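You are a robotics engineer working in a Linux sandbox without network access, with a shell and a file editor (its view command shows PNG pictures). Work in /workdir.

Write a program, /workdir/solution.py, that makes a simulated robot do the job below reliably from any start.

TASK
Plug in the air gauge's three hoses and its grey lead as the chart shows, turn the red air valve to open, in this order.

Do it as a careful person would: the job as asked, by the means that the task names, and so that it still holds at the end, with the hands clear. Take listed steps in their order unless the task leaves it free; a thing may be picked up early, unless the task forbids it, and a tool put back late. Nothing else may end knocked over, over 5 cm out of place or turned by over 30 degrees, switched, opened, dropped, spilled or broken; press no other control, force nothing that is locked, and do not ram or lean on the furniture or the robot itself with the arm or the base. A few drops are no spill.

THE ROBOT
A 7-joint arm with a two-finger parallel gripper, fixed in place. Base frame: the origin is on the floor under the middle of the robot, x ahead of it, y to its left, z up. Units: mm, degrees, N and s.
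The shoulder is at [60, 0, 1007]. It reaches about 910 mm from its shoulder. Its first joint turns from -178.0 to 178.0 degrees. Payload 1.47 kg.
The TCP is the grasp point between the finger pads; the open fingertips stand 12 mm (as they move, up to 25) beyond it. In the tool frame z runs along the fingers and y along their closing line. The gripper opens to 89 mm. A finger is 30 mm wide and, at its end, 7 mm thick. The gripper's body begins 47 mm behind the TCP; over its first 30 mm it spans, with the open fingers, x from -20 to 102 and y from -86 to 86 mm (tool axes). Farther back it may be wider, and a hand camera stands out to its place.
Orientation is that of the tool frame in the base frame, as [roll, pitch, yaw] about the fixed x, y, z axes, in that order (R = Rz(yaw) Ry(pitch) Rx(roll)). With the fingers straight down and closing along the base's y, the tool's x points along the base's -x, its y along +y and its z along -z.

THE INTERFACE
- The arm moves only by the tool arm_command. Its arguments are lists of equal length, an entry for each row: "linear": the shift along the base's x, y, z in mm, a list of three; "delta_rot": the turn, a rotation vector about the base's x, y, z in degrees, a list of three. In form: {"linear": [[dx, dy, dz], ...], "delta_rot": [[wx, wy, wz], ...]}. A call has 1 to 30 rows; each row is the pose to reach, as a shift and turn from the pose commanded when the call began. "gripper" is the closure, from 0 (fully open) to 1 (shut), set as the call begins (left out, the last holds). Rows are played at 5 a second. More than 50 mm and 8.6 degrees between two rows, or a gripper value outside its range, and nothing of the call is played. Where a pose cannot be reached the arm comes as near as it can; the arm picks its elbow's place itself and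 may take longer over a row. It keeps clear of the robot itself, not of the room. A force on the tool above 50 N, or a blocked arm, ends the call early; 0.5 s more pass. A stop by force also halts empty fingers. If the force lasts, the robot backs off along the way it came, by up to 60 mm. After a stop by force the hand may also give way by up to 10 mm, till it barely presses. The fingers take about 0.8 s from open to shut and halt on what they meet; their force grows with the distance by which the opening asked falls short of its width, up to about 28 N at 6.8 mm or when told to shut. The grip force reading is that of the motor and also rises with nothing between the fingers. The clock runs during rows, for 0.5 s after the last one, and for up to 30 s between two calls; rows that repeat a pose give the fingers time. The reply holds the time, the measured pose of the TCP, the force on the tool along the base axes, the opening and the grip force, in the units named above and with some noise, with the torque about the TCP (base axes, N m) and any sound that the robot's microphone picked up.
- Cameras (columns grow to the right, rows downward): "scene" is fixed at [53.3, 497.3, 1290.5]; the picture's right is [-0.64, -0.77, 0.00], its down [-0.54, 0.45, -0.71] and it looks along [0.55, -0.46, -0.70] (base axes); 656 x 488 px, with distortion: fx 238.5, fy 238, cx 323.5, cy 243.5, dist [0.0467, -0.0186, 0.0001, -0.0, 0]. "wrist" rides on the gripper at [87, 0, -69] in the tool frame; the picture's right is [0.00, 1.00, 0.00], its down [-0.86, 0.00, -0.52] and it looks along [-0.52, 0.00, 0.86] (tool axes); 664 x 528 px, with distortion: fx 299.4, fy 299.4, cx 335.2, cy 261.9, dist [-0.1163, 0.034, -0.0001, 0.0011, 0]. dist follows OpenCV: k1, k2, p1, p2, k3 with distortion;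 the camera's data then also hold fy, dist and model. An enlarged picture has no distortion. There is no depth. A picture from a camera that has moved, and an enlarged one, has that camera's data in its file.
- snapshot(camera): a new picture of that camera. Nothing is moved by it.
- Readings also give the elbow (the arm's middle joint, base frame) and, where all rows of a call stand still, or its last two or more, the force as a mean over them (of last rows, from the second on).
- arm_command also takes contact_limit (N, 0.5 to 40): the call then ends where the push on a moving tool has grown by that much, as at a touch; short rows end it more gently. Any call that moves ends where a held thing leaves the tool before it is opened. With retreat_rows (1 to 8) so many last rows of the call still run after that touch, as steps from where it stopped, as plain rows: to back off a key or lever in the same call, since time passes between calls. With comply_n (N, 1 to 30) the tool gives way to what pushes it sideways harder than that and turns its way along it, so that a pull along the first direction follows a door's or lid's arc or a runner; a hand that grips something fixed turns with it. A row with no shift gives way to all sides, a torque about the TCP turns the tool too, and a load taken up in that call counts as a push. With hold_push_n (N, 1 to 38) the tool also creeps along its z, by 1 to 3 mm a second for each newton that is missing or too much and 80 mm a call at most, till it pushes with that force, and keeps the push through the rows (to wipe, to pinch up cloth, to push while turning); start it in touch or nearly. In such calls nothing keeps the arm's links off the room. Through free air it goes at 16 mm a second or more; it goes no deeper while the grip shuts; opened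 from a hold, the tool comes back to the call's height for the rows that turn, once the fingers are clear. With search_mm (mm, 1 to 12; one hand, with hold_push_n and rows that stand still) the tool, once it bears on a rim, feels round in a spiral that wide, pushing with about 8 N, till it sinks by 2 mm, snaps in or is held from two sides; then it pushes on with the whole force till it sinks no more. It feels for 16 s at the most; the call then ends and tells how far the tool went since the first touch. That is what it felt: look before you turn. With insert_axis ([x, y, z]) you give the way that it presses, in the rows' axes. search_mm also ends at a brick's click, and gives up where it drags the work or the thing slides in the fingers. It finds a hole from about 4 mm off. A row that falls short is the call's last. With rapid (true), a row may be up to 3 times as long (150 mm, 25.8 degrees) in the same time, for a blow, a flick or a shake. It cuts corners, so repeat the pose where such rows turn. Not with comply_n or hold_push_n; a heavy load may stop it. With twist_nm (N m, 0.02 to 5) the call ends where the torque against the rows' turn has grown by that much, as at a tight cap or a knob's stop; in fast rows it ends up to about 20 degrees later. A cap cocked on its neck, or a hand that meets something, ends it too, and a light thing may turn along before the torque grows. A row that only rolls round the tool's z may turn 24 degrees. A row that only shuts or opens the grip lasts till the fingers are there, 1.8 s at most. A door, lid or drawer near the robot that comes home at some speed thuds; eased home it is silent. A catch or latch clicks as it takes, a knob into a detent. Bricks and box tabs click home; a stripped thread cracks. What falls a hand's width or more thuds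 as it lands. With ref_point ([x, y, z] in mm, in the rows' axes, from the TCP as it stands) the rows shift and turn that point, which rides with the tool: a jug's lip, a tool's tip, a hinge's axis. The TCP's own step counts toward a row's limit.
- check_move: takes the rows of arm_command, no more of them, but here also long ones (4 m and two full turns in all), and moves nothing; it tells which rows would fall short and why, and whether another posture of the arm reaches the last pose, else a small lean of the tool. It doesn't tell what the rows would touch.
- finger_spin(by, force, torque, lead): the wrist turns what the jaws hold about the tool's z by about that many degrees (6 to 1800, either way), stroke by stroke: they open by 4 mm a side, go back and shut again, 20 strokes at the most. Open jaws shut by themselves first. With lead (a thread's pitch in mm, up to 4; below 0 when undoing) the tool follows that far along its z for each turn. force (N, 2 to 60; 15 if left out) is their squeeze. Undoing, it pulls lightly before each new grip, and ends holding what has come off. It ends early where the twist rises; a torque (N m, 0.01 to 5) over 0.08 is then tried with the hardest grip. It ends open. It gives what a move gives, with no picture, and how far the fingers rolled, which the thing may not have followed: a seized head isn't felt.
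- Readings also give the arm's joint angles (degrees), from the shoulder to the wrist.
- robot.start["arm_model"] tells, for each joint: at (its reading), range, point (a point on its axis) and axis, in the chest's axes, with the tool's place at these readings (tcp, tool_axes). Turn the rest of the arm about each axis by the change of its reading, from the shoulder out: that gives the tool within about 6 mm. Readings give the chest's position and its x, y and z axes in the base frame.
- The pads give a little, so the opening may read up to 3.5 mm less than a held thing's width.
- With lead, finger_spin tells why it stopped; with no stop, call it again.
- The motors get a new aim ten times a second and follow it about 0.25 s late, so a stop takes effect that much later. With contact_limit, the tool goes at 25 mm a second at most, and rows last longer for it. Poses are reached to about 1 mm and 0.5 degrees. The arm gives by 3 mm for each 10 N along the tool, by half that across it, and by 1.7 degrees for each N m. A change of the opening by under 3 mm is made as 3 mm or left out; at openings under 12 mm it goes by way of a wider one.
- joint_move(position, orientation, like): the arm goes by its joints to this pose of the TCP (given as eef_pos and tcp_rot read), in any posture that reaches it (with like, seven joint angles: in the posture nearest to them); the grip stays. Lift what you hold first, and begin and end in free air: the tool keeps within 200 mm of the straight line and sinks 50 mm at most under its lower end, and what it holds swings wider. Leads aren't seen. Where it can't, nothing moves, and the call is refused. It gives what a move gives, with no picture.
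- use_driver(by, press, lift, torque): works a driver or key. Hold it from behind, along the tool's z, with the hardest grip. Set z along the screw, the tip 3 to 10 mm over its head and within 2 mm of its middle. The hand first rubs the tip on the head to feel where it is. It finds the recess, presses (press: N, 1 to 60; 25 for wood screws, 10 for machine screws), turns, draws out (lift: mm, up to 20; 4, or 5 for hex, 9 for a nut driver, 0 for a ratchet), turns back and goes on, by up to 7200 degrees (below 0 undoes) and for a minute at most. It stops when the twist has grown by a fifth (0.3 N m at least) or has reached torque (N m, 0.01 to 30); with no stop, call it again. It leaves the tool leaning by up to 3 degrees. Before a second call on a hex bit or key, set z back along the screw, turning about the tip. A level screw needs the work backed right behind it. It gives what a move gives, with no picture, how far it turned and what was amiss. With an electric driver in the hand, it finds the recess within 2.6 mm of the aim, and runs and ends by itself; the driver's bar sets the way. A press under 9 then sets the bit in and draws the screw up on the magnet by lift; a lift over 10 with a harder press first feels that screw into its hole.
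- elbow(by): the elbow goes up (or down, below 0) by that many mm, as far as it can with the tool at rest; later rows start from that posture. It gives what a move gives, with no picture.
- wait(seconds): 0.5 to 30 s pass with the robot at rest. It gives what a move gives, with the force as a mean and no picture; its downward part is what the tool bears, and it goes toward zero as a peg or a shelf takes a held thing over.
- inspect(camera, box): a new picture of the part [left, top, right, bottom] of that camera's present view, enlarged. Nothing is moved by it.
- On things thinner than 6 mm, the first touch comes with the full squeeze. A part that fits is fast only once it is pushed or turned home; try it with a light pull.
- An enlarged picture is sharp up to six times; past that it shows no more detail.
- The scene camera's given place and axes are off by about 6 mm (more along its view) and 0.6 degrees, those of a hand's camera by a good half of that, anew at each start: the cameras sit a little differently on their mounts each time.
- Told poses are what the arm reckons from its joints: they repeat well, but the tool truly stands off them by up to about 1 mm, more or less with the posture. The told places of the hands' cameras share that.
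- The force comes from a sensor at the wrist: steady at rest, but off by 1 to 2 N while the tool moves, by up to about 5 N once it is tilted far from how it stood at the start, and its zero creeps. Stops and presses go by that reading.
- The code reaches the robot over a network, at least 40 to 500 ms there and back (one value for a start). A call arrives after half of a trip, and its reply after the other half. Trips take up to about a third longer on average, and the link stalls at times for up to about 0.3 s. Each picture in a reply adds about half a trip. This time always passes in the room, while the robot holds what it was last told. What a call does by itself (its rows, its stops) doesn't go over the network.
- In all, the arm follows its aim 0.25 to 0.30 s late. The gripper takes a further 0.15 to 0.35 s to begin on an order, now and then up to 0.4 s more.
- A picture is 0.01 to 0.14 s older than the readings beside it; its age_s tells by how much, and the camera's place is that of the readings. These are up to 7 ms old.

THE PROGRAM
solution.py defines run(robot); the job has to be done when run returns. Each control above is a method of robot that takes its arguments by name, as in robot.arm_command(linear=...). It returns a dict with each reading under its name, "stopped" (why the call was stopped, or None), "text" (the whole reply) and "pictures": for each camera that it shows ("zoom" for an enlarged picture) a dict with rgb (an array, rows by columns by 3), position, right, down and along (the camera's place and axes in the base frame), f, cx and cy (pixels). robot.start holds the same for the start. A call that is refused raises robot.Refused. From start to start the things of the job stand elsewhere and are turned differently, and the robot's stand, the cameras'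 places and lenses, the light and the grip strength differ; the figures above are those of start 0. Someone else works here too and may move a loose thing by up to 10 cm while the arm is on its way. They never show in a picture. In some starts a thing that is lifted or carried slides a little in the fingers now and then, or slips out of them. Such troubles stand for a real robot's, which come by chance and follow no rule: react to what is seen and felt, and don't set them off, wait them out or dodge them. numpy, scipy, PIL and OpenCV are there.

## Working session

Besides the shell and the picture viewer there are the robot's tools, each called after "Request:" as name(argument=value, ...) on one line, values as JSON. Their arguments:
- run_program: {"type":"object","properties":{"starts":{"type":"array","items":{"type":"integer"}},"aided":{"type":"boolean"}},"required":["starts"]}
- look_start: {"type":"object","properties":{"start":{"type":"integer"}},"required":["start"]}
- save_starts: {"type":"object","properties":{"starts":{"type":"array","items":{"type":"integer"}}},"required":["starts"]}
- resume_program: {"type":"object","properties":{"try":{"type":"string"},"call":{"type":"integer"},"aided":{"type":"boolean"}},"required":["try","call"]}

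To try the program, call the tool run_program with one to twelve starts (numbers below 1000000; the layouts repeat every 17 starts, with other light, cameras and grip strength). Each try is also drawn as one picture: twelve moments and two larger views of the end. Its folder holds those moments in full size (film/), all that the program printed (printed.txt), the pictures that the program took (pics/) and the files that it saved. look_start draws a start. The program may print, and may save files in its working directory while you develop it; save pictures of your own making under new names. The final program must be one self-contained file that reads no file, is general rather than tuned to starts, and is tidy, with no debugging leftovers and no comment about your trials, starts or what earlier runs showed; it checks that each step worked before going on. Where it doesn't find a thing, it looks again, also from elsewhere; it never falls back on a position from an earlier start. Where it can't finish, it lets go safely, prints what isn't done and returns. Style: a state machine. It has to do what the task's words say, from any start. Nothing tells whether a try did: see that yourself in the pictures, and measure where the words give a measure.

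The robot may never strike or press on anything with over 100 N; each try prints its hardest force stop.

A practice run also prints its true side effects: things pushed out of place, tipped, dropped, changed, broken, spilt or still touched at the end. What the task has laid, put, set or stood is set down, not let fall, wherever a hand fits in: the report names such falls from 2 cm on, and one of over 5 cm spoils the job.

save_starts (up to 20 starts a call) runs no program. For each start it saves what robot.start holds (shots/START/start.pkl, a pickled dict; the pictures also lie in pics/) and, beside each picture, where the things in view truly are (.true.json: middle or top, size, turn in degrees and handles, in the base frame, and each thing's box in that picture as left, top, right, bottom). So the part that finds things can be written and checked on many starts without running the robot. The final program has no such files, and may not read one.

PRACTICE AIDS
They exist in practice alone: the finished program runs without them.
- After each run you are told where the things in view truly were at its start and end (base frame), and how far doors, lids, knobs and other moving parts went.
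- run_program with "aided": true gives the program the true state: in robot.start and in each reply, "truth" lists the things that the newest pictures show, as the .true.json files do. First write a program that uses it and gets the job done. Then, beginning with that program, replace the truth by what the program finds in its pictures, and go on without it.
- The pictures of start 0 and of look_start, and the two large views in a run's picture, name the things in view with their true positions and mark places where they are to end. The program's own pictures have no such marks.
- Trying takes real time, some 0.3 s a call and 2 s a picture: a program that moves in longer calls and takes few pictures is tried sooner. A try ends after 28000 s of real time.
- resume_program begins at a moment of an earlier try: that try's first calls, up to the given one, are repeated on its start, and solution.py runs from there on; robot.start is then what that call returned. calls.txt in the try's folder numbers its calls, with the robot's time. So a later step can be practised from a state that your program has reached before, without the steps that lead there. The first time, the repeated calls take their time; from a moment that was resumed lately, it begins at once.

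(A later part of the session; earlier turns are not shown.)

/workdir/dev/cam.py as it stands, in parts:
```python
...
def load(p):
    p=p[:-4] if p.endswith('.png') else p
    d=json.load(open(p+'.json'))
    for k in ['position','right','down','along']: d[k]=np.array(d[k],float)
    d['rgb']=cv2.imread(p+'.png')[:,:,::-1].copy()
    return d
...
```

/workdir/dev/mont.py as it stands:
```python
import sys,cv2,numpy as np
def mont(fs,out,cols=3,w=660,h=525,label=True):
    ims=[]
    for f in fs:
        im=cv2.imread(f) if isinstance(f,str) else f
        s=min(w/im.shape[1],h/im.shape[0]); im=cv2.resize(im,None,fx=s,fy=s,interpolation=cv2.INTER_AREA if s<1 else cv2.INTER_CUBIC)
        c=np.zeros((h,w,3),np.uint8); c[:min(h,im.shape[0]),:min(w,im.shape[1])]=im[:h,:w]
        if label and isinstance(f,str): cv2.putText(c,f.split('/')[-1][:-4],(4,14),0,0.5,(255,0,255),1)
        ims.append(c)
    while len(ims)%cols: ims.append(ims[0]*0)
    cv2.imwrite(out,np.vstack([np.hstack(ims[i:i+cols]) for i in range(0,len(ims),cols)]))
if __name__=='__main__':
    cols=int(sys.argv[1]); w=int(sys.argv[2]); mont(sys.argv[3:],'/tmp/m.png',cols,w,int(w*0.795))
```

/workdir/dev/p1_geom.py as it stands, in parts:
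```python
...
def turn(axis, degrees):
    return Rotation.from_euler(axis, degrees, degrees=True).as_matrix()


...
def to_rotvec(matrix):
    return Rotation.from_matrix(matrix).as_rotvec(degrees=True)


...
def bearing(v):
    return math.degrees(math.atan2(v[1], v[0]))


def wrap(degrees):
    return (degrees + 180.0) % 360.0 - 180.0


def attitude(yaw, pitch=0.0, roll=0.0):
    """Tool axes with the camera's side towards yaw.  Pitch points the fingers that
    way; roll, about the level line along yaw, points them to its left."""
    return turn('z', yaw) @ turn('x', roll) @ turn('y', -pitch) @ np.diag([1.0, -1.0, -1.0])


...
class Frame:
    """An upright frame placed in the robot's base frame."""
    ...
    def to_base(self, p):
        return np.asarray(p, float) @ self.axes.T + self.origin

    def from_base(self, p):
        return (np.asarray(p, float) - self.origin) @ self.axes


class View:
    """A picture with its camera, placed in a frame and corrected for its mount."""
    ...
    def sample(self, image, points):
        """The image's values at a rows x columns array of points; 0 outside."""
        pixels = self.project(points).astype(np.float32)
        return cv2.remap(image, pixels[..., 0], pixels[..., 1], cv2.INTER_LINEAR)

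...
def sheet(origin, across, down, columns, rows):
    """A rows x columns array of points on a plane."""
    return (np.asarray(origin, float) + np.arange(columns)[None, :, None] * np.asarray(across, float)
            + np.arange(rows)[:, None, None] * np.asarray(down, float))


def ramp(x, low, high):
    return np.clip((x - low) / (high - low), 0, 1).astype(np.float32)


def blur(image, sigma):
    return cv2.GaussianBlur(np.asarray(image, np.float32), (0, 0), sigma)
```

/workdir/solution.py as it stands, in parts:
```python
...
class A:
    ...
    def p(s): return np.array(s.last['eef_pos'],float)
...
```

View /tmp/m.png

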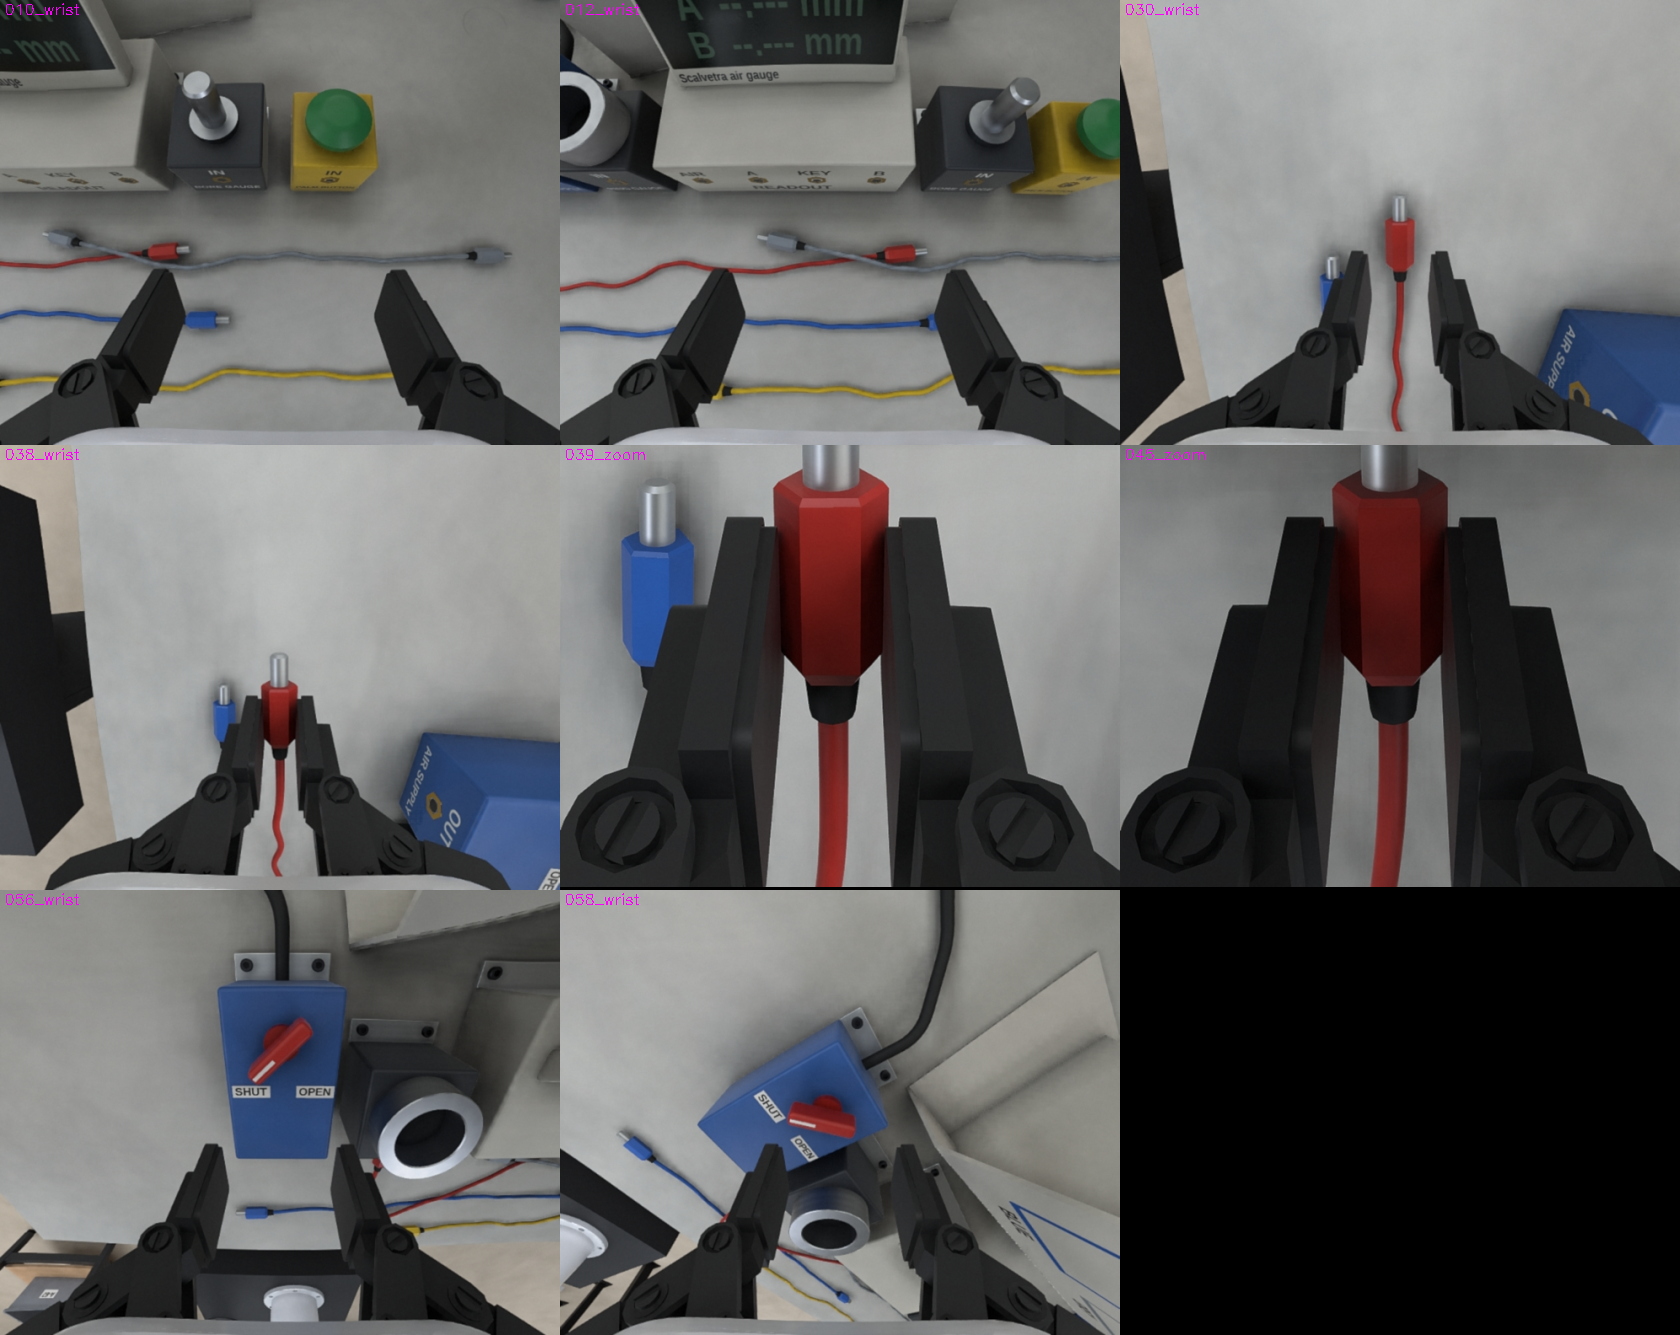

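```bash
cd /workdir; cat > dev/p2_bench.py <<'E'

# ---------------------------------------------------------------- the gauge's make

SOCKETS = {'supply OUT': 0.0, 'ring gauge IN': 100.0, 'readout AIR': 192.5, 'readout A': 247.5,
           'readout KEY': 302.5, 'readout B': 357.5, 'bore gauge IN': 450.0, 'palm button IN': 550.0}
SOCKET_HEIGHT = 40.0
VALVE = vec(0, 98, 89)
BOXES = np.array([          # x from, x to, y from, y to, top
    [-38, 38, 0, 131, 73], [-26, 26, 72, 124, 92], [59, 141, 0, 81, 73], [62, 138, 4, 80, 95],
    [162, 389, 0, 133, 73], [178, 367, 66, 150, 125], [178, 367, 80, 160, 190],
    [409, 491, 0, 81, 73], [438, 462, 29, 53, 126], [514, 586, 0, 71, 73], [522, 578, 8, 64, 92]], float)
MARKS = {                   # points on the devices' tops, by their colour
    'blue': [(-22, 14, 72), (22, 14, 72), (0, 36, 72), (-27, 120, 72), (28, 88, 72)],
    'red': [(0, 98, 88)],
    'dark': [(100, 42, 90), (419, 10, 72), (481, 10, 72), (419, 70, 72), (481, 70, 72)],
    'pale': [(180, 20, 72), (230, 35, 72), (275, 20, 72), (320, 35, 72), (370, 20, 72)],
    'green': [(550, 36, 90), (538, 36, 88), (562, 36, 88), (550, 24, 88), (550, 48, 88)],
    'yellow': [(521, 6, 70), (579, 6, 70), (521, 64, 70), (579, 64, 70)]}


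# ---------------------------------------------------------------- finding the row

def paint_maps(rgb):
    """How well each pixel fits each of the devices' paints, from 0 to 1."""
    image = blur(rgb, 0.7) + 6
    red, green, blue = np.moveaxis(np.log(image), -1, 0)
    light = image.mean(2) / np.percentile(image.mean(2), 70)
    plain = 1 - ramp(np.log(image.max(2) / image.min(2)), 0.25, 0.45)
    return {'blue': ramp(blue - red, 0.3, 0.6) * ramp(blue - green, 0.1, 0.25),
            'red': ramp(red - green, 0.45, 0.75),
            'green': ramp(green - red, 0.2, 0.45) * ramp(green - blue, 0.1, 0.3),
            'yellow': ramp(green - blue, 0.5, 0.85) * (1 - ramp(red - green, 0.35, 0.55)),
            'dark': (1 - ramp(light, 0.5, 0.75)) * plain,
            'pale': ramp(light, 0.55, 0.8) * plain}


def find_row(pictures):
    """The bench frame that puts the devices' paints where the pictures show them,
    and how well it does so, from 0 to 1."""
    views = [View(picture) for picture in pictures]
    paints = [paint_maps(view.rgb) for view in views]
    cell, reach = 10.0, 150

    def overhead(level):
        plane = sheet((-reach * cell, -reach * cell, level), (cell, 0, 0), (0, cell, 0), 2 * reach, 2 * reach)
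        return {name: blur(np.max([view.sample(maps[name], plane) for view, maps in zip(views, paints)], 0), 1.0)
                for name in MARKS}

    guesses = []
    for top in range(660, 841, 40):
        maps = overhead(top + 78)
        for yaw in range(0, 360, 3):
            score = 0
            for name, marks in MARKS.items():
                shifts = np.round(np.array(marks) @ turn('z', yaw).T / cell).astype(int) + reach // 2
                score = score + sum(maps[name][j:j + reach, i:i + reach] for i, j, _ in shifts) / len(marks)
            j, i = np.unravel_index(np.argmax(score), score.shape)
            guesses.append((score[j, i], ((i - reach // 2) * cell, (j - reach // 2) * cell, top, yaw)))

    def misfit(place, smooth):
        frame, total = Frame(place[:3], place[3]), 0.0
        for name, marks in MARKS.items():
            points = frame.to_base(marks)[None]
            seen = np.array([view.sample(maps[name], points)[0] for view, maps in zip(views, smooth)])
            total += 0.7 * seen.max(0).mean() + 0.3 * seen.mean()
        return -total / len(MARKS)

    smooth = [{name: 0.5 * (blur(image, 1.0) + blur(image, 4.0)) for name, image in maps.items()} for maps in paints]
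    fits = [minimize(misfit, guess, args=(smooth,), method='Nelder-Mead', options={
        'initial_simplex': np.vstack([guess, guess + np.diag([12, 12, 20, 2])]), 'xatol': 0.5, 'fatol': 1e-3})
        for _, guess in sorted(guesses, reverse=True)[:4]]
    best = min(fits, key=lambda fit: fit.fun).x
    return Frame(best[:3], wrap(best[3])), -misfit(best, paints)
E
cat > dev/build.sh <<'E'
#!/bin/bash
# usage: build.sh [tail.py ...]
cd /workdir/dev; cat p[0-9]*.py > lib.py; cat lib.py "$@" > ../solution.py
E
chmod +x dev/build.sh; cat dev/p[0-9]*.py > dev/lib.py; cat > dev/t_row.py <<'E'
import sys; sys.path.insert(0,'/workdir/dev')
from lib import *
import pickle,json,time
F=json.load(open('/workdir/dev/frames.json'))
for i in map(int,sys.argv[1:]) if len(sys.argv)>1 else range(17):
    s=pickle.load(open(f'/workdir/shots/{i}/start.pkl','rb'))
    t=time.time(); f,q=find_row(list(s['pictures'].values()))
    h,o=F[str(i%17)]; T=Frame([*o,740],h-90)
    print(i,round(q,2),np.round(T.from_base(f.to_base([[0,0,0],[550,0,0]]))-[[0,0,0],[550,0,0]]).tolist(),round(wrap(f.yaw-T.yaw),1),round(time.time()-t,1))
E
python3 dev/t_row.py
```

```text
0 0.94 [[-1.0, 1.0, -11.0], [-1.0, -1.0, -11.0]] -0.2 0.7
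1 0.94 [[-5.0, 7.0, -6.0], [-5.0, 4.0, -6.0]] -0.3 0.6
2 0.94 [[-2.0, -4.0, -7.0], [-2.0, -10.0, -7.0]] -0.7 0.6
3 0.87 [[1.0, -4.0, -3.0], [1.0, -20.0, -3.0]] -1.6 0.6
4 0.98 [[2.0, 4.0, -14.0], [2.0, -1.0, -14.0]] -0.6 0.7
5 0.92 [[5.0, 2.0, -9.0], [5.0, -3.0, -9.0]] -0.6 0.6
6 0.88 [[-7.0, -5.0, -2.0], [-8.0, 9.0, -2.0]] 1.5 0.7
7 0.91 [[-6.0, -9.0, 3.0], [-6.0, -7.0, 3.0]] 0.2 0.6
8 0.91 [[3.0, 20.0, -12.0], [3.0, 17.0, -12.0]] -0.3 0.6
9 0.93 [[-3.0, -0.0, -9.0], [-3.0, -2.0, -9.0]] -0.2 0.6
10 0.92 [[2.0, 4.0, -7.0], [2.0, 1.0, -7.0]] -0.3 0.7
11 0.9 [[3.0, -1.0, -13.0], [3.0, 5.0, -13.0]] 0.6 0.6
12 0.9 [[2.0, -2.0, -10.0], [2.0, 4.0, -10.0]] 0.6 0.7
13 0.93 [[-2.0, 5.0, -8.0], [-2.0, 1.0, -8.0]] -0.5 0.6
14 0.98 [[-1.0, -4.0, -6.0], [-1.0, -5.0, -6.0]] -0.1 0.6
15 0.93 [[8.0, 6.0, -13.0], [8.0, 6.0, -13.0]] 0.0 0.7
16 0.93 [[-1.0, -0.0, -8.0], [-1.0, 0.0, -8.0]] 0.1 0.6
```

```bash
cd /workdir
cat > dev/p5_arm.py <<'E'

# ---------------------------------------------------------------- the arm

FINGERTIP = vec(0, 0, 25)       # tool frame, with the fingers nearly shut
CAMERA = vec(87, 0, -69)
FULL_OPENING = 89.0
TRAVEL_HEIGHT = 110.0


class Trouble(Exception):
    """A step did not do what it should."""


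class Arm:
    """The robot, spoken to in the bench frame.  A pose is the place of the point
    between the fingertips with the yaw, pitch and roll of attitude()."""

    def __init__(self, robot):
        self.robot, self.reading, self.heard = robot, robot.start, ''
        self.frame, self.mount = Frame(), np.zeros(6)
        self.shoulder_in_base = (np.array(robot.start['chest position'])
                                 + np.array(robot.start['arm_model']['point'][1]) @ robot.start['chest axes'])

    @property
    def shoulder(self):
        return self.frame.from_base(self.shoulder_in_base)

    @property
    def axes(self):
        return self.frame.axes.T @ Rotation.from_euler('xyz', self.reading['tcp_rot'], degrees=True).as_matrix()

    @property
    def tip(self):
        return self.frame.from_base(self.reading['eef_pos']) + self.axes @ FINGERTIP

    @property
    def angles(self):
        yaw, roll, pitch = Rotation.from_matrix(self.axes @ np.diag([1, -1, -1])).as_euler('ZXY', degrees=True)
        return vec(self.unwind(yaw, self.tip), -pitch, roll)

    @property
    def opening(self):
        return self.reading['width']

    def unwind(self, yaw, place):
        """The same yaw, counted as the wrist's last joint has to reach it there."""
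        outward = bearing(place - self.shoulder)
        return outward + wrap(yaw - outward)

    def note(self, reply):
        self.reading = reply
        self.heard += ' '.join(line for line in reply['text'].splitlines() if 'heard' in line)
        return reply

    def rows(self, poses):
        tcp, axes = self.tip - self.axes @ FINGERTIP, self.axes
        turned = [(tip, attitude(*angles)) for tip, angles in poses]
        return {'linear': [(self.frame.axes @ (tip - to @ FINGERTIP - tcp)).tolist() for tip, to in turned],
                'delta_rot': [(self.frame.axes @ to_rotvec(to @ axes.T)).tolist() for _, to in turned]}

    def command(self, rows, opening=None, **options):
        if opening is not None:
            options['gripper'] = float(np.clip(1 - opening / FULL_OPENING, 0, 1))
        return self.note(self.robot.arm_command(**rows, **options))

    def follow(self, poses, step=42.0, opening=None, **options):
        """Pass through the poses in straight lines; true unless something stopped the arm."""
        path, (tip, angles) = [], (self.tip, self.angles)
        for to_tip, to_angles in poses:
            to_tip, to_angles = np.array(to_tip, float), np.array(to_angles, float)
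            count = math.ceil(max(np.linalg.norm(to_tip - tip) / step, np.linalg.norm(to_angles - angles) / 7, 1))
            path += [(tip + (to_tip - tip) * k / count, angles + (to_angles - angles) * k / count)
                     for k in range(1, count + 1)]
            tip, angles = to_tip, to_angles
        path.append(path[-1])
        while path:
            count = 1
            while count < min(len(path), 30) and np.linalg.norm(path[count][1] - self.angles) < 150:
                count += 1
            part, path = path[:count], path[count:]
            if self.command(self.rows(part), opening, **options)['stopped']:
                return False
            if path and np.linalg.norm(self.tip - part[-1][0]) > 6:
                return False
        return True

    def travel(self, tip, angles, opening=None, height=TRAVEL_HEIGHT):
        """Go to a pose over everything that is in front of the devices."""
        tip = np.array(tip, float)
        angles = vec(self.unwind(angles[0], tip), *angles[1:])
        poses = []
        if self.tip[2] < height - 5:
            poses.append((vec(*self.tip[:2], height), self.angles))
        if tip[2] < height:
            poses.append((vec(*tip[:2], height), angles))
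        return self.follow(poses + [(tip, angles)], opening=opening) and np.linalg.norm(self.tip - tip) < 6

    def unfold(self, tip, angles):
        """Go to a pose by the joints, ending with the elbow up and the wrist unwound."""
        axes = attitude(*angles)
        place = self.frame.to_base(tip - axes @ FINGERTIP)
        outward = bearing(place - self.shoulder_in_base)
        self.note(self.robot.joint_move(
            position=place.tolist(),
            orientation=Rotation.from_matrix(self.frame.axes @ axes).as_euler('xyz', degrees=True).tolist(),
            like=[outward, 0, 0, 100, 0, 90, wrap(outward - self.frame.yaw - angles[0])]))

    def picture(self, camera='wrist'):
        return self.robot.snapshot(camera=camera)['pictures'][camera]

    def view(self, picture=None):
        return View(picture or self.picture(), self.frame, self.mount)

    def aim_camera(self, place, angles, opening=FULL_OPENING):
        return self.travel(place + attitude(*angles) @ (FINGERTIP - CAMERA), angles, opening)
E
cat > dev/x_survey.py <<'E'

import pickle
def run(robot):
    arm=Arm(robot)
    arm.frame,q=find_row(list(robot.start['pictures'].values()))
    out={'frame':(arm.frame.origin,arm.frame.yaw),'pics':[],'truth':{}}
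    def shot(kind):
        r=robot.snapshot(camera='wrist'); p=r['pictures']['wrist']
        out['pics'].append((kind,p,r.get('truth'),{k:v for k,v in arm.reading.items() if k not in('pictures','truth')}))
        print(kind,arm.reading['t'],np.round(arm.tip),np.round(arm.angles),np.round(arm.reading['joint angles']),arm.reading['stopped'],[l for l in arm.reading['text'].splitlines() if 'short' in l])
    arm.unfold(vec(200,-160,220),(90,10,0))
    for s,y,z,a in [(40,-130,215,(180,25,-30)),(60,-130,215,(90,35,0)),(120,-130,215,(0,25,30)),(480,-130,215,(0,25,30)),(480,-150,215,(90,45,0)),(280,-150,215,(90,45,0)),(320,-130,215,(170,20,-30))]:
        arm.aim_camera(vec(s,y,z),a); shot('survey')
    for s in (560,260,-40):
        arm.aim_camera(vec(s,-170,350),(90,22,0)); shot('over')
    pickle.dump(out,open('data.pkl','wb'))
E
dev/build.sh x_survey.py
```

```text
(no output)
```

Request:
run_program(starts=[3,6,7,8], aided=true)

```text
start 3: the program ran to its end; ended at 46 s after 21 calls; force stops 0; side effects: none; picture: runs/011_start3/film.png
truly, at the start (base frame, mm): blue hose middle [441.0, 168.0, 743.0]; blue hose plug middle [271.0, 328.0, 747.0], turned 47.0 degrees; blue hose plug middle [611.0, 7.0, 747.0], turned 47.0 degrees; red hose middle [405.0, 329.0, 743.0]; red hose plug middle [219.0, 470.0, 747.0], turned 53.0 degrees; red hose plug middle [591.0, 187.0, 747.0], turned 53.0 degrees; yellow hose middle [572.0, -52.0, 743.0]; yellow hose plug middle [417.0, 123.0, 747.0], turned 42.0 degrees; yellow hose plug middle [728.0, -227.0, 747.0], turned 42.0 degrees; grey lead middle [689.0, 23.0, 743.0]; grey lead plug middle [495.0, 153.0, 747.0], turned 56.0 degrees; grey lead plug middle [884.0, -107.0, 747.0], turned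 56.0 degrees; red air valve middle [450.0, 486.0, 825.0], turned to 0.0 degrees (shut 0.0, open 90.0)
truly, at the end (base frame, mm): blue hose middle [441.0, 168.0, 743.0]; blue hose plug middle [271.0, 328.0, 747.0], turned 47.0 degrees; blue hose plug middle [611.0, 7.0, 747.0], turned 47.0 degrees; red hose middle [405.0, 329.0, 743.0]; red hose plug middle [219.0, 470.0, 747.0], turned 53.0 degrees; red hose plug middle [591.0, 187.0, 747.0], turned 53.0 degrees; yellow hose middle [572.0, -52.0, 743.0]; yellow hose plug middle [417.0, 123.0, 747.0], turned 42.0 degrees; yellow hose plug middle [728.0, -227.0, 747.0], turned 42.0 degrees; grey lead middle [689.0, 23.0, 743.0]; grey lead plug middle [495.0, 153.0, 747.0], turned 56.0 degrees; grey lead plug middle [884.0, -107.0, 747.0], turned 56.0 degrees; red air valve middle [450.0, 486.0, 825.0], turned to 0.0 degrees (shut 0.0, open 90.0)
truly, parts that move: red air valve turns from 0 (shut) to 90 (open) degrees: 0 at the start, 0 to 0 on the way, 0 at the end
survey 7.2 [ 79. -69. 110.] [180.  25. -30.] [  34.   -5.    1.  148.   70.   31. -166.] None []
survey 11.9 [  60. -147.   88.] [90. 35. -0.] [ 11. -19.  55. 159. 124.   1. -98.] None []
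survey 17.0 [ 81. -69. 110.] [ 0. 25. 30.] [ 59.  16.  14. 131. 111. -43.   1.] None []
survey 20.8 [441. -69. 109.] [ 0. 25. 30.] [ 18.  16.  -2. 131.  66. -10.   0.] None []
survey 25.5 [ 480. -145.   87.] [90. 45.  0.] [-80.  37.  69. 134.  31.  12. -95.] None []
survey 29.6 [ 279. -145.   87.] [90. 45. -0.] [ -38.  -12.   48.  157.  108.   32. -131.] None []
survey 34.2 [380. -81. 113.] [170.  20. -30.] [ -46.   17.   45.  125.   38.   37. -161.] None []
over 38.5 [ 560. -216.  230.] [90. 22. -0.] [-46.  10.  25. 106.  18.  56. -73.] None []
over 41.8 [ 260. -215.  230.] [90. 22.  0.] [-32. -47.  30. 151.  44.  64. -69.] None []
over 45.6 [ -40. -216.  230.] [90. 22. -0.] [ 16. -70.  43. 156.  44.  66. -11.] None []

start 6: the program ran to its end; ended at 42 s after 21 calls; force stops 0; side effects: none; picture: runs/011_start6/film.png
truly, at the start (base frame, mm): blue hose middle [216.0, 534.0, 743.0]; blue hose plug middle [-17.0, 531.0, 747.0], turned 89.0 degrees; blue hose plug middle [450.0, 552.0, 747.0], turned 97.0 degrees; red hose middle [78.0, 480.0, 743.0]; red hose plug middle [-156.0, 462.0, 747.0], turned 94.0 degrees; red hose plug middle [311.0, 497.0, 747.0], turned 94.0 degrees; yellow hose middle [533.0, 396.0, 743.0]; yellow hose plug middle [299.0, 386.0, 747.0], turned 92.0 degrees; yellow hose plug middle [767.0, 406.0, 747.0], turned 92.0 degrees; grey lead middle [452.0, 511.0, 743.0]; grey lead plug middle [223.0, 461.0, 747.0], turned 102.0 degrees; grey lead plug middle [681.0, 560.0, 747.0], turned 102.0 degrees; red air valve middle [24.0, 662.0, 825.0], turned to 0.0 degrees (shut 0.0, open 90.0)
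truly, at the end (base frame, mm): blue hose middle [216.0, 534.0, 743.0]; blue hose plug middle [-17.0, 531.0, 747.0], turned 89.0 degrees; blue hose plug middle [450.0, 552.0, 747.0], turned 97.0 degrees; red hose middle [78.0, 480.0, 743.0]; red hose plug middle [-156.0, 462.0, 747.0], turned 94.0 degrees; red hose plug middle [311.0, 497.0, 747.0], turned 94.0 degrees; yellow hose middle [533.0, 396.0, 743.0]; yellow hose plug middle [299.0, 386.0, 747.0], turned 92.0 degrees; yellow hose plug middle [767.0, 406.0, 747.0], turned 92.0 degrees; grey lead middle [452.0, 511.0, 743.0]; grey lead plug middle [223.0, 461.0, 747.0], turned 102.0 degrees; red air valve middle [24.0, 662.0, 825.0], turned to 0.0 degrees (shut 0.0, open 90.0)
truly, parts that move: red air valve turns from 0 (shut) to 90 (open) degrees: 0 at the start, 0 to 0 on the way, 0 at the end
survey 7.0 [ 79. -69. 109.] [180.  25. -30.] [  60.    5.   16.  136.   64.   35. -166.] None []
survey 11.2 [  59. -148.   89.] [90. 35.  0.] [  60.   -7.   38.  150.  123.   -0. -115.] None []
survey 16.7 [ 81. -68. 109.] [ 0. 25. 30.] [127.  21. -20. 122. 123. -31. -17.] None []
survey 19.9 [442. -69. 110.] [ 0. 25. 30.] [ 39.  34.  26.  96. 126. -23. -73.] None []
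survey 23.6 [ 474. -135.  110.] [77. 42.  5.] [ -11.   93.  106.   93.   90.  -64. -176.] None ['out of reach, approached as far as the arm can: row 13 (row 13: joint 7 at its end (1 is at the shoulder); short by 7.0 mm and 7.0 degrees)']
survey 26.0 [ 280. -145.   87.] [90. 45. -0.] [ -21.   96.  101.  138.   74.  -62. -151.] None []
survey 31.0 [380. -80. 113.] [170.  20. -30.] [  -4.   37.   56.  111.    7.   36. -140.] None []
over 34.8 [ 560. -216.  230.] [90. 22.  0.] [  3.  25.  31.  88.   7.  59. -64.] None []
over 37.6 [ 260. -215.  229.] [90. 22. -0.] [ 11. -30.  35. 141.  41.  56. -68.] None []
over 41.5 [ -40. -215.  231.] [90. 22.  0.] [ 84. -46.  20. 156.  15.  47.   1.] None []

start 7: the program ran to its end; ended at 43 s after 21 calls; force stops 0; side effects: none; picture: runs/011_start7/film.png
truly, at the start (base frame, mm): blue hose middle [432.0, 176.0, 743.0]; blue hose plug middle [265.0, 340.0, 747.0], turned 46.0 degrees; blue hose plug middle [599.0, 12.0, 747.0], turned 46.0 degrees; red hose middle [429.0, 314.0, 743.0]; red hose plug middle [268.0, 484.0, 747.0], turned 43.0 degrees; red hose plug middle [589.0, 143.0, 747.0], turned 43.0 degrees; yellow hose middle [605.0, -77.0, 743.0]; yellow hose plug middle [428.0, 76.0, 747.0], turned 49.0 degrees; yellow hose plug middle [782.0, -230.0, 747.0], turned 49.0 degrees; grey lead middle [671.0, 61.0, 743.0]; grey lead plug middle [466.0, 172.0, 747.0], turned 61.0 degrees; grey lead plug middle [877.0, -51.0, 747.0], turned 61.0 degrees; red air valve middle [450.0, 486.0, 825.0], turned to 0.0 degrees (shut 0.0, open 90.0)
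truly, at the end (base frame, mm): blue hose middle [432.0, 176.0, 743.0]; blue hose plug middle [265.0, 340.0, 747.0], turned 46.0 degrees; blue hose plug middle [599.0, 12.0, 747.0], turned 46.0 degrees; red hose middle [429.0, 314.0, 743.0]; red hose plug middle [268.0, 484.0, 747.0], turned 43.0 degrees; red hose plug middle [589.0, 143.0, 747.0], turned 43.0 degrees; yellow hose middle [605.0, -77.0, 743.0]; yellow hose plug middle [428.0, 76.0, 747.0], turned 49.0 degrees; yellow hose plug middle [782.0, -230.0, 747.0], turned 49.0 degrees; grey lead middle [671.0, 61.0, 743.0]; grey lead plug middle [466.0, 172.0, 747.0], turned 61.0 degrees; grey lead plug middle [877.0, -51.0, 747.0], turned 61.0 degrees; red air valve middle [450.0, 486.0, 825.0], turned to 0.0 degrees (shut 0.0, open 90.0)
truly, parts that move: red air valve turns from 0 (shut) to 90 (open) degrees: 0 at the start, 0 to 0 on the way, 0 at the end
survey 7.6 [ 79. -69. 110.] [180.  25. -30.] [  35.   -6.   -0.  148.   68.   33. -165.] None []
survey 12.2 [  60. -147.   89.] [90. 35. -0.] [ 22. -19.  44. 161. 117.  -0. -93.] None []
survey 17.0 [ 81. -70. 109.] [ 0. 25. 30.] [ 62.  14.  12. 132. 111. -42.   1.] None []
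survey 20.4 [441. -68. 110.] [-0. 25. 30.] [ -2.  20.  20. 117. 112. -16. -51.] None []
survey 24.5 [ 477. -139.  110.] [82. 43.  3.] [ -69.   94.  106.  110.   91.  -64. -176.] None ['out of reach, approached as far as the arm can: row 14 (row 14: joint 7 at its end (1 is at the shoulder); short by 9.0 mm and 9.0 degrees)']
survey 27.1 [ 279. -145.   88.] [90. 45.  0.] [ -75.   95.  103.  153.   74.  -63. -143.] None []
survey 32.3 [379. -80. 112.] [170.  20. -30.] [-145.  -17.  139.  121.   61.   54. -175.] None []
over 36.3 [ 560. -216.  230.] [90. 22. -0.] [-148.  -20.  118.  101.   42.   68.  -89.] None []
over 39.3 [ 260. -215.  230.] [90. 22.  0.] [-144.   45.  152.  152.  -10.   51.  -27.] None []
over 42.5 [ -41. -215.  230.] [90. 22.  0.] [-90.  53. 165. 158. -28.  58.  46.] None []

start 8: the program ran to its end; ended at 43 s after 21 calls; force stops 0; side effects: none; picture: runs/011_start8/film.png
truly, at the start (base frame, mm): blue hose middle [120.0, 391.0, 743.0]; blue hose plug middle [-113.0, 412.0, 747.0], turned 85.0 degrees; blue hose plug middle [353.0, 370.0, 747.0], turned 85.0 degrees; red hose middle [151.0, 475.0, 743.0]; red hose plug middle [-78.0, 524.0, 747.0], turned 78.0 degrees; red hose plug middle [377.0, 414.0, 748.0], turned 70.0 degrees; yellow hose middle [544.0, 338.0, 743.0]; yellow hose plug middle [311.0, 316.0, 747.0], turned 95.0 degrees; yellow hose plug middle [777.0, 359.0, 747.0], turned 95.0 degrees; grey lead middle [387.0, 435.0, 743.0]; grey lead plug middle [154.0, 410.0, 747.0], turned 96.0 degrees; grey lead plug middle [619.0, 458.0, 747.0], turned 96.0 degrees; red air valve middle [74.0, 612.0, 825.0], turned to 0.0 degrees (shut 0.0, open 90.0)
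truly, at the end (base frame, mm): blue hose middle [120.0, 391.0, 743.0]; blue hose plug middle [-113.0, 412.0, 747.0], turned 85.0 degrees; blue hose plug middle [353.0, 370.0, 747.0], turned 85.0 degrees; red hose middle [151.0, 475.0, 743.0]; red hose plug middle [-78.0, 524.0, 747.0], turned 78.0 degrees; red hose plug middle [377.0, 414.0, 748.0], turned 70.0 degrees; yellow hose middle [544.0, 338.0, 743.0]; yellow hose plug middle [311.0, 316.0, 747.0], turned 95.0 degrees; yellow hose plug middle [777.0, 359.0, 747.0], turned 95.0 degrees; grey lead middle [387.0, 435.0, 743.0]; grey lead plug middle [154.0, 410.0, 747.0], turned 96.0 degrees; grey lead plug middle [619.0, 458.0, 747.0], turned 96.0 degrees; red air valve middle [74.0, 612.0, 825.0], turned to 0.0 degrees (shut 0.0, open 90.0)
truly, parts that move: red air valve turns from 0 (shut) to 90 (open) degrees: 0 at the start, 0 to 0 on the way, 0 at the end
survey 7.6 [ 80. -69. 110.] [180.  25. -30.] [  50.    4.   16.  138.   62.   39. -171.] None []
survey 12.1 [  60. -148.   88.] [90. 35.  0.] [  55.  -11.   32.  157.  114.    7. -113.] None []
survey 17.2 [ 81. -69. 109.] [-0. 25. 30.] [ 92.  15.  12. 134. 100. -35.   0.] None []
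survey 20.8 [441. -69. 109.] [ 0. 25. 30.] [ 70.  28. -20. 114.  70.   4.  -6.] None []
survey 25.2 [ 480. -145.   87.] [90. 45.  0.] [  36.   31.  -10.  107.   74.   46. -118.] None []
survey 28.1 [ 280. -145.   86.] [90. 45.  0.] [  44.    7.   -0.  141.   95.   31. -132.] None []
survey 32.4 [379. -81. 113.] [170.  20. -30.] [  39.   28.   -2.  103.   47.   52. -169.] None []
over 36.5 [ 560. -215.  230.] [90. 22. -0.] [ 38.  31. -23.  78.  35.  69. -82.] None []
over 39.6 [ 260. -216.  230.] [90. 22. -0.] [ 56. -22. -14. 142.  15.  46. -56.] None []
over 42.6 [ -40. -216.  230.] [90. 22.  0.] [ 71. -56.  22. 161.  24.  52. -14.] None []
```

```bash
cd /workdir
ls runs/011_start7; python3 dev/mont.py 4 480 $(ls runs/011_start7/pics/*wrist.png | tail -10) runs/011_start6/pics/0{19,21}_wrist.png
```

```text
calls.txt
data.pkl
film
film.png
pics
printed.txt
solution.py
```

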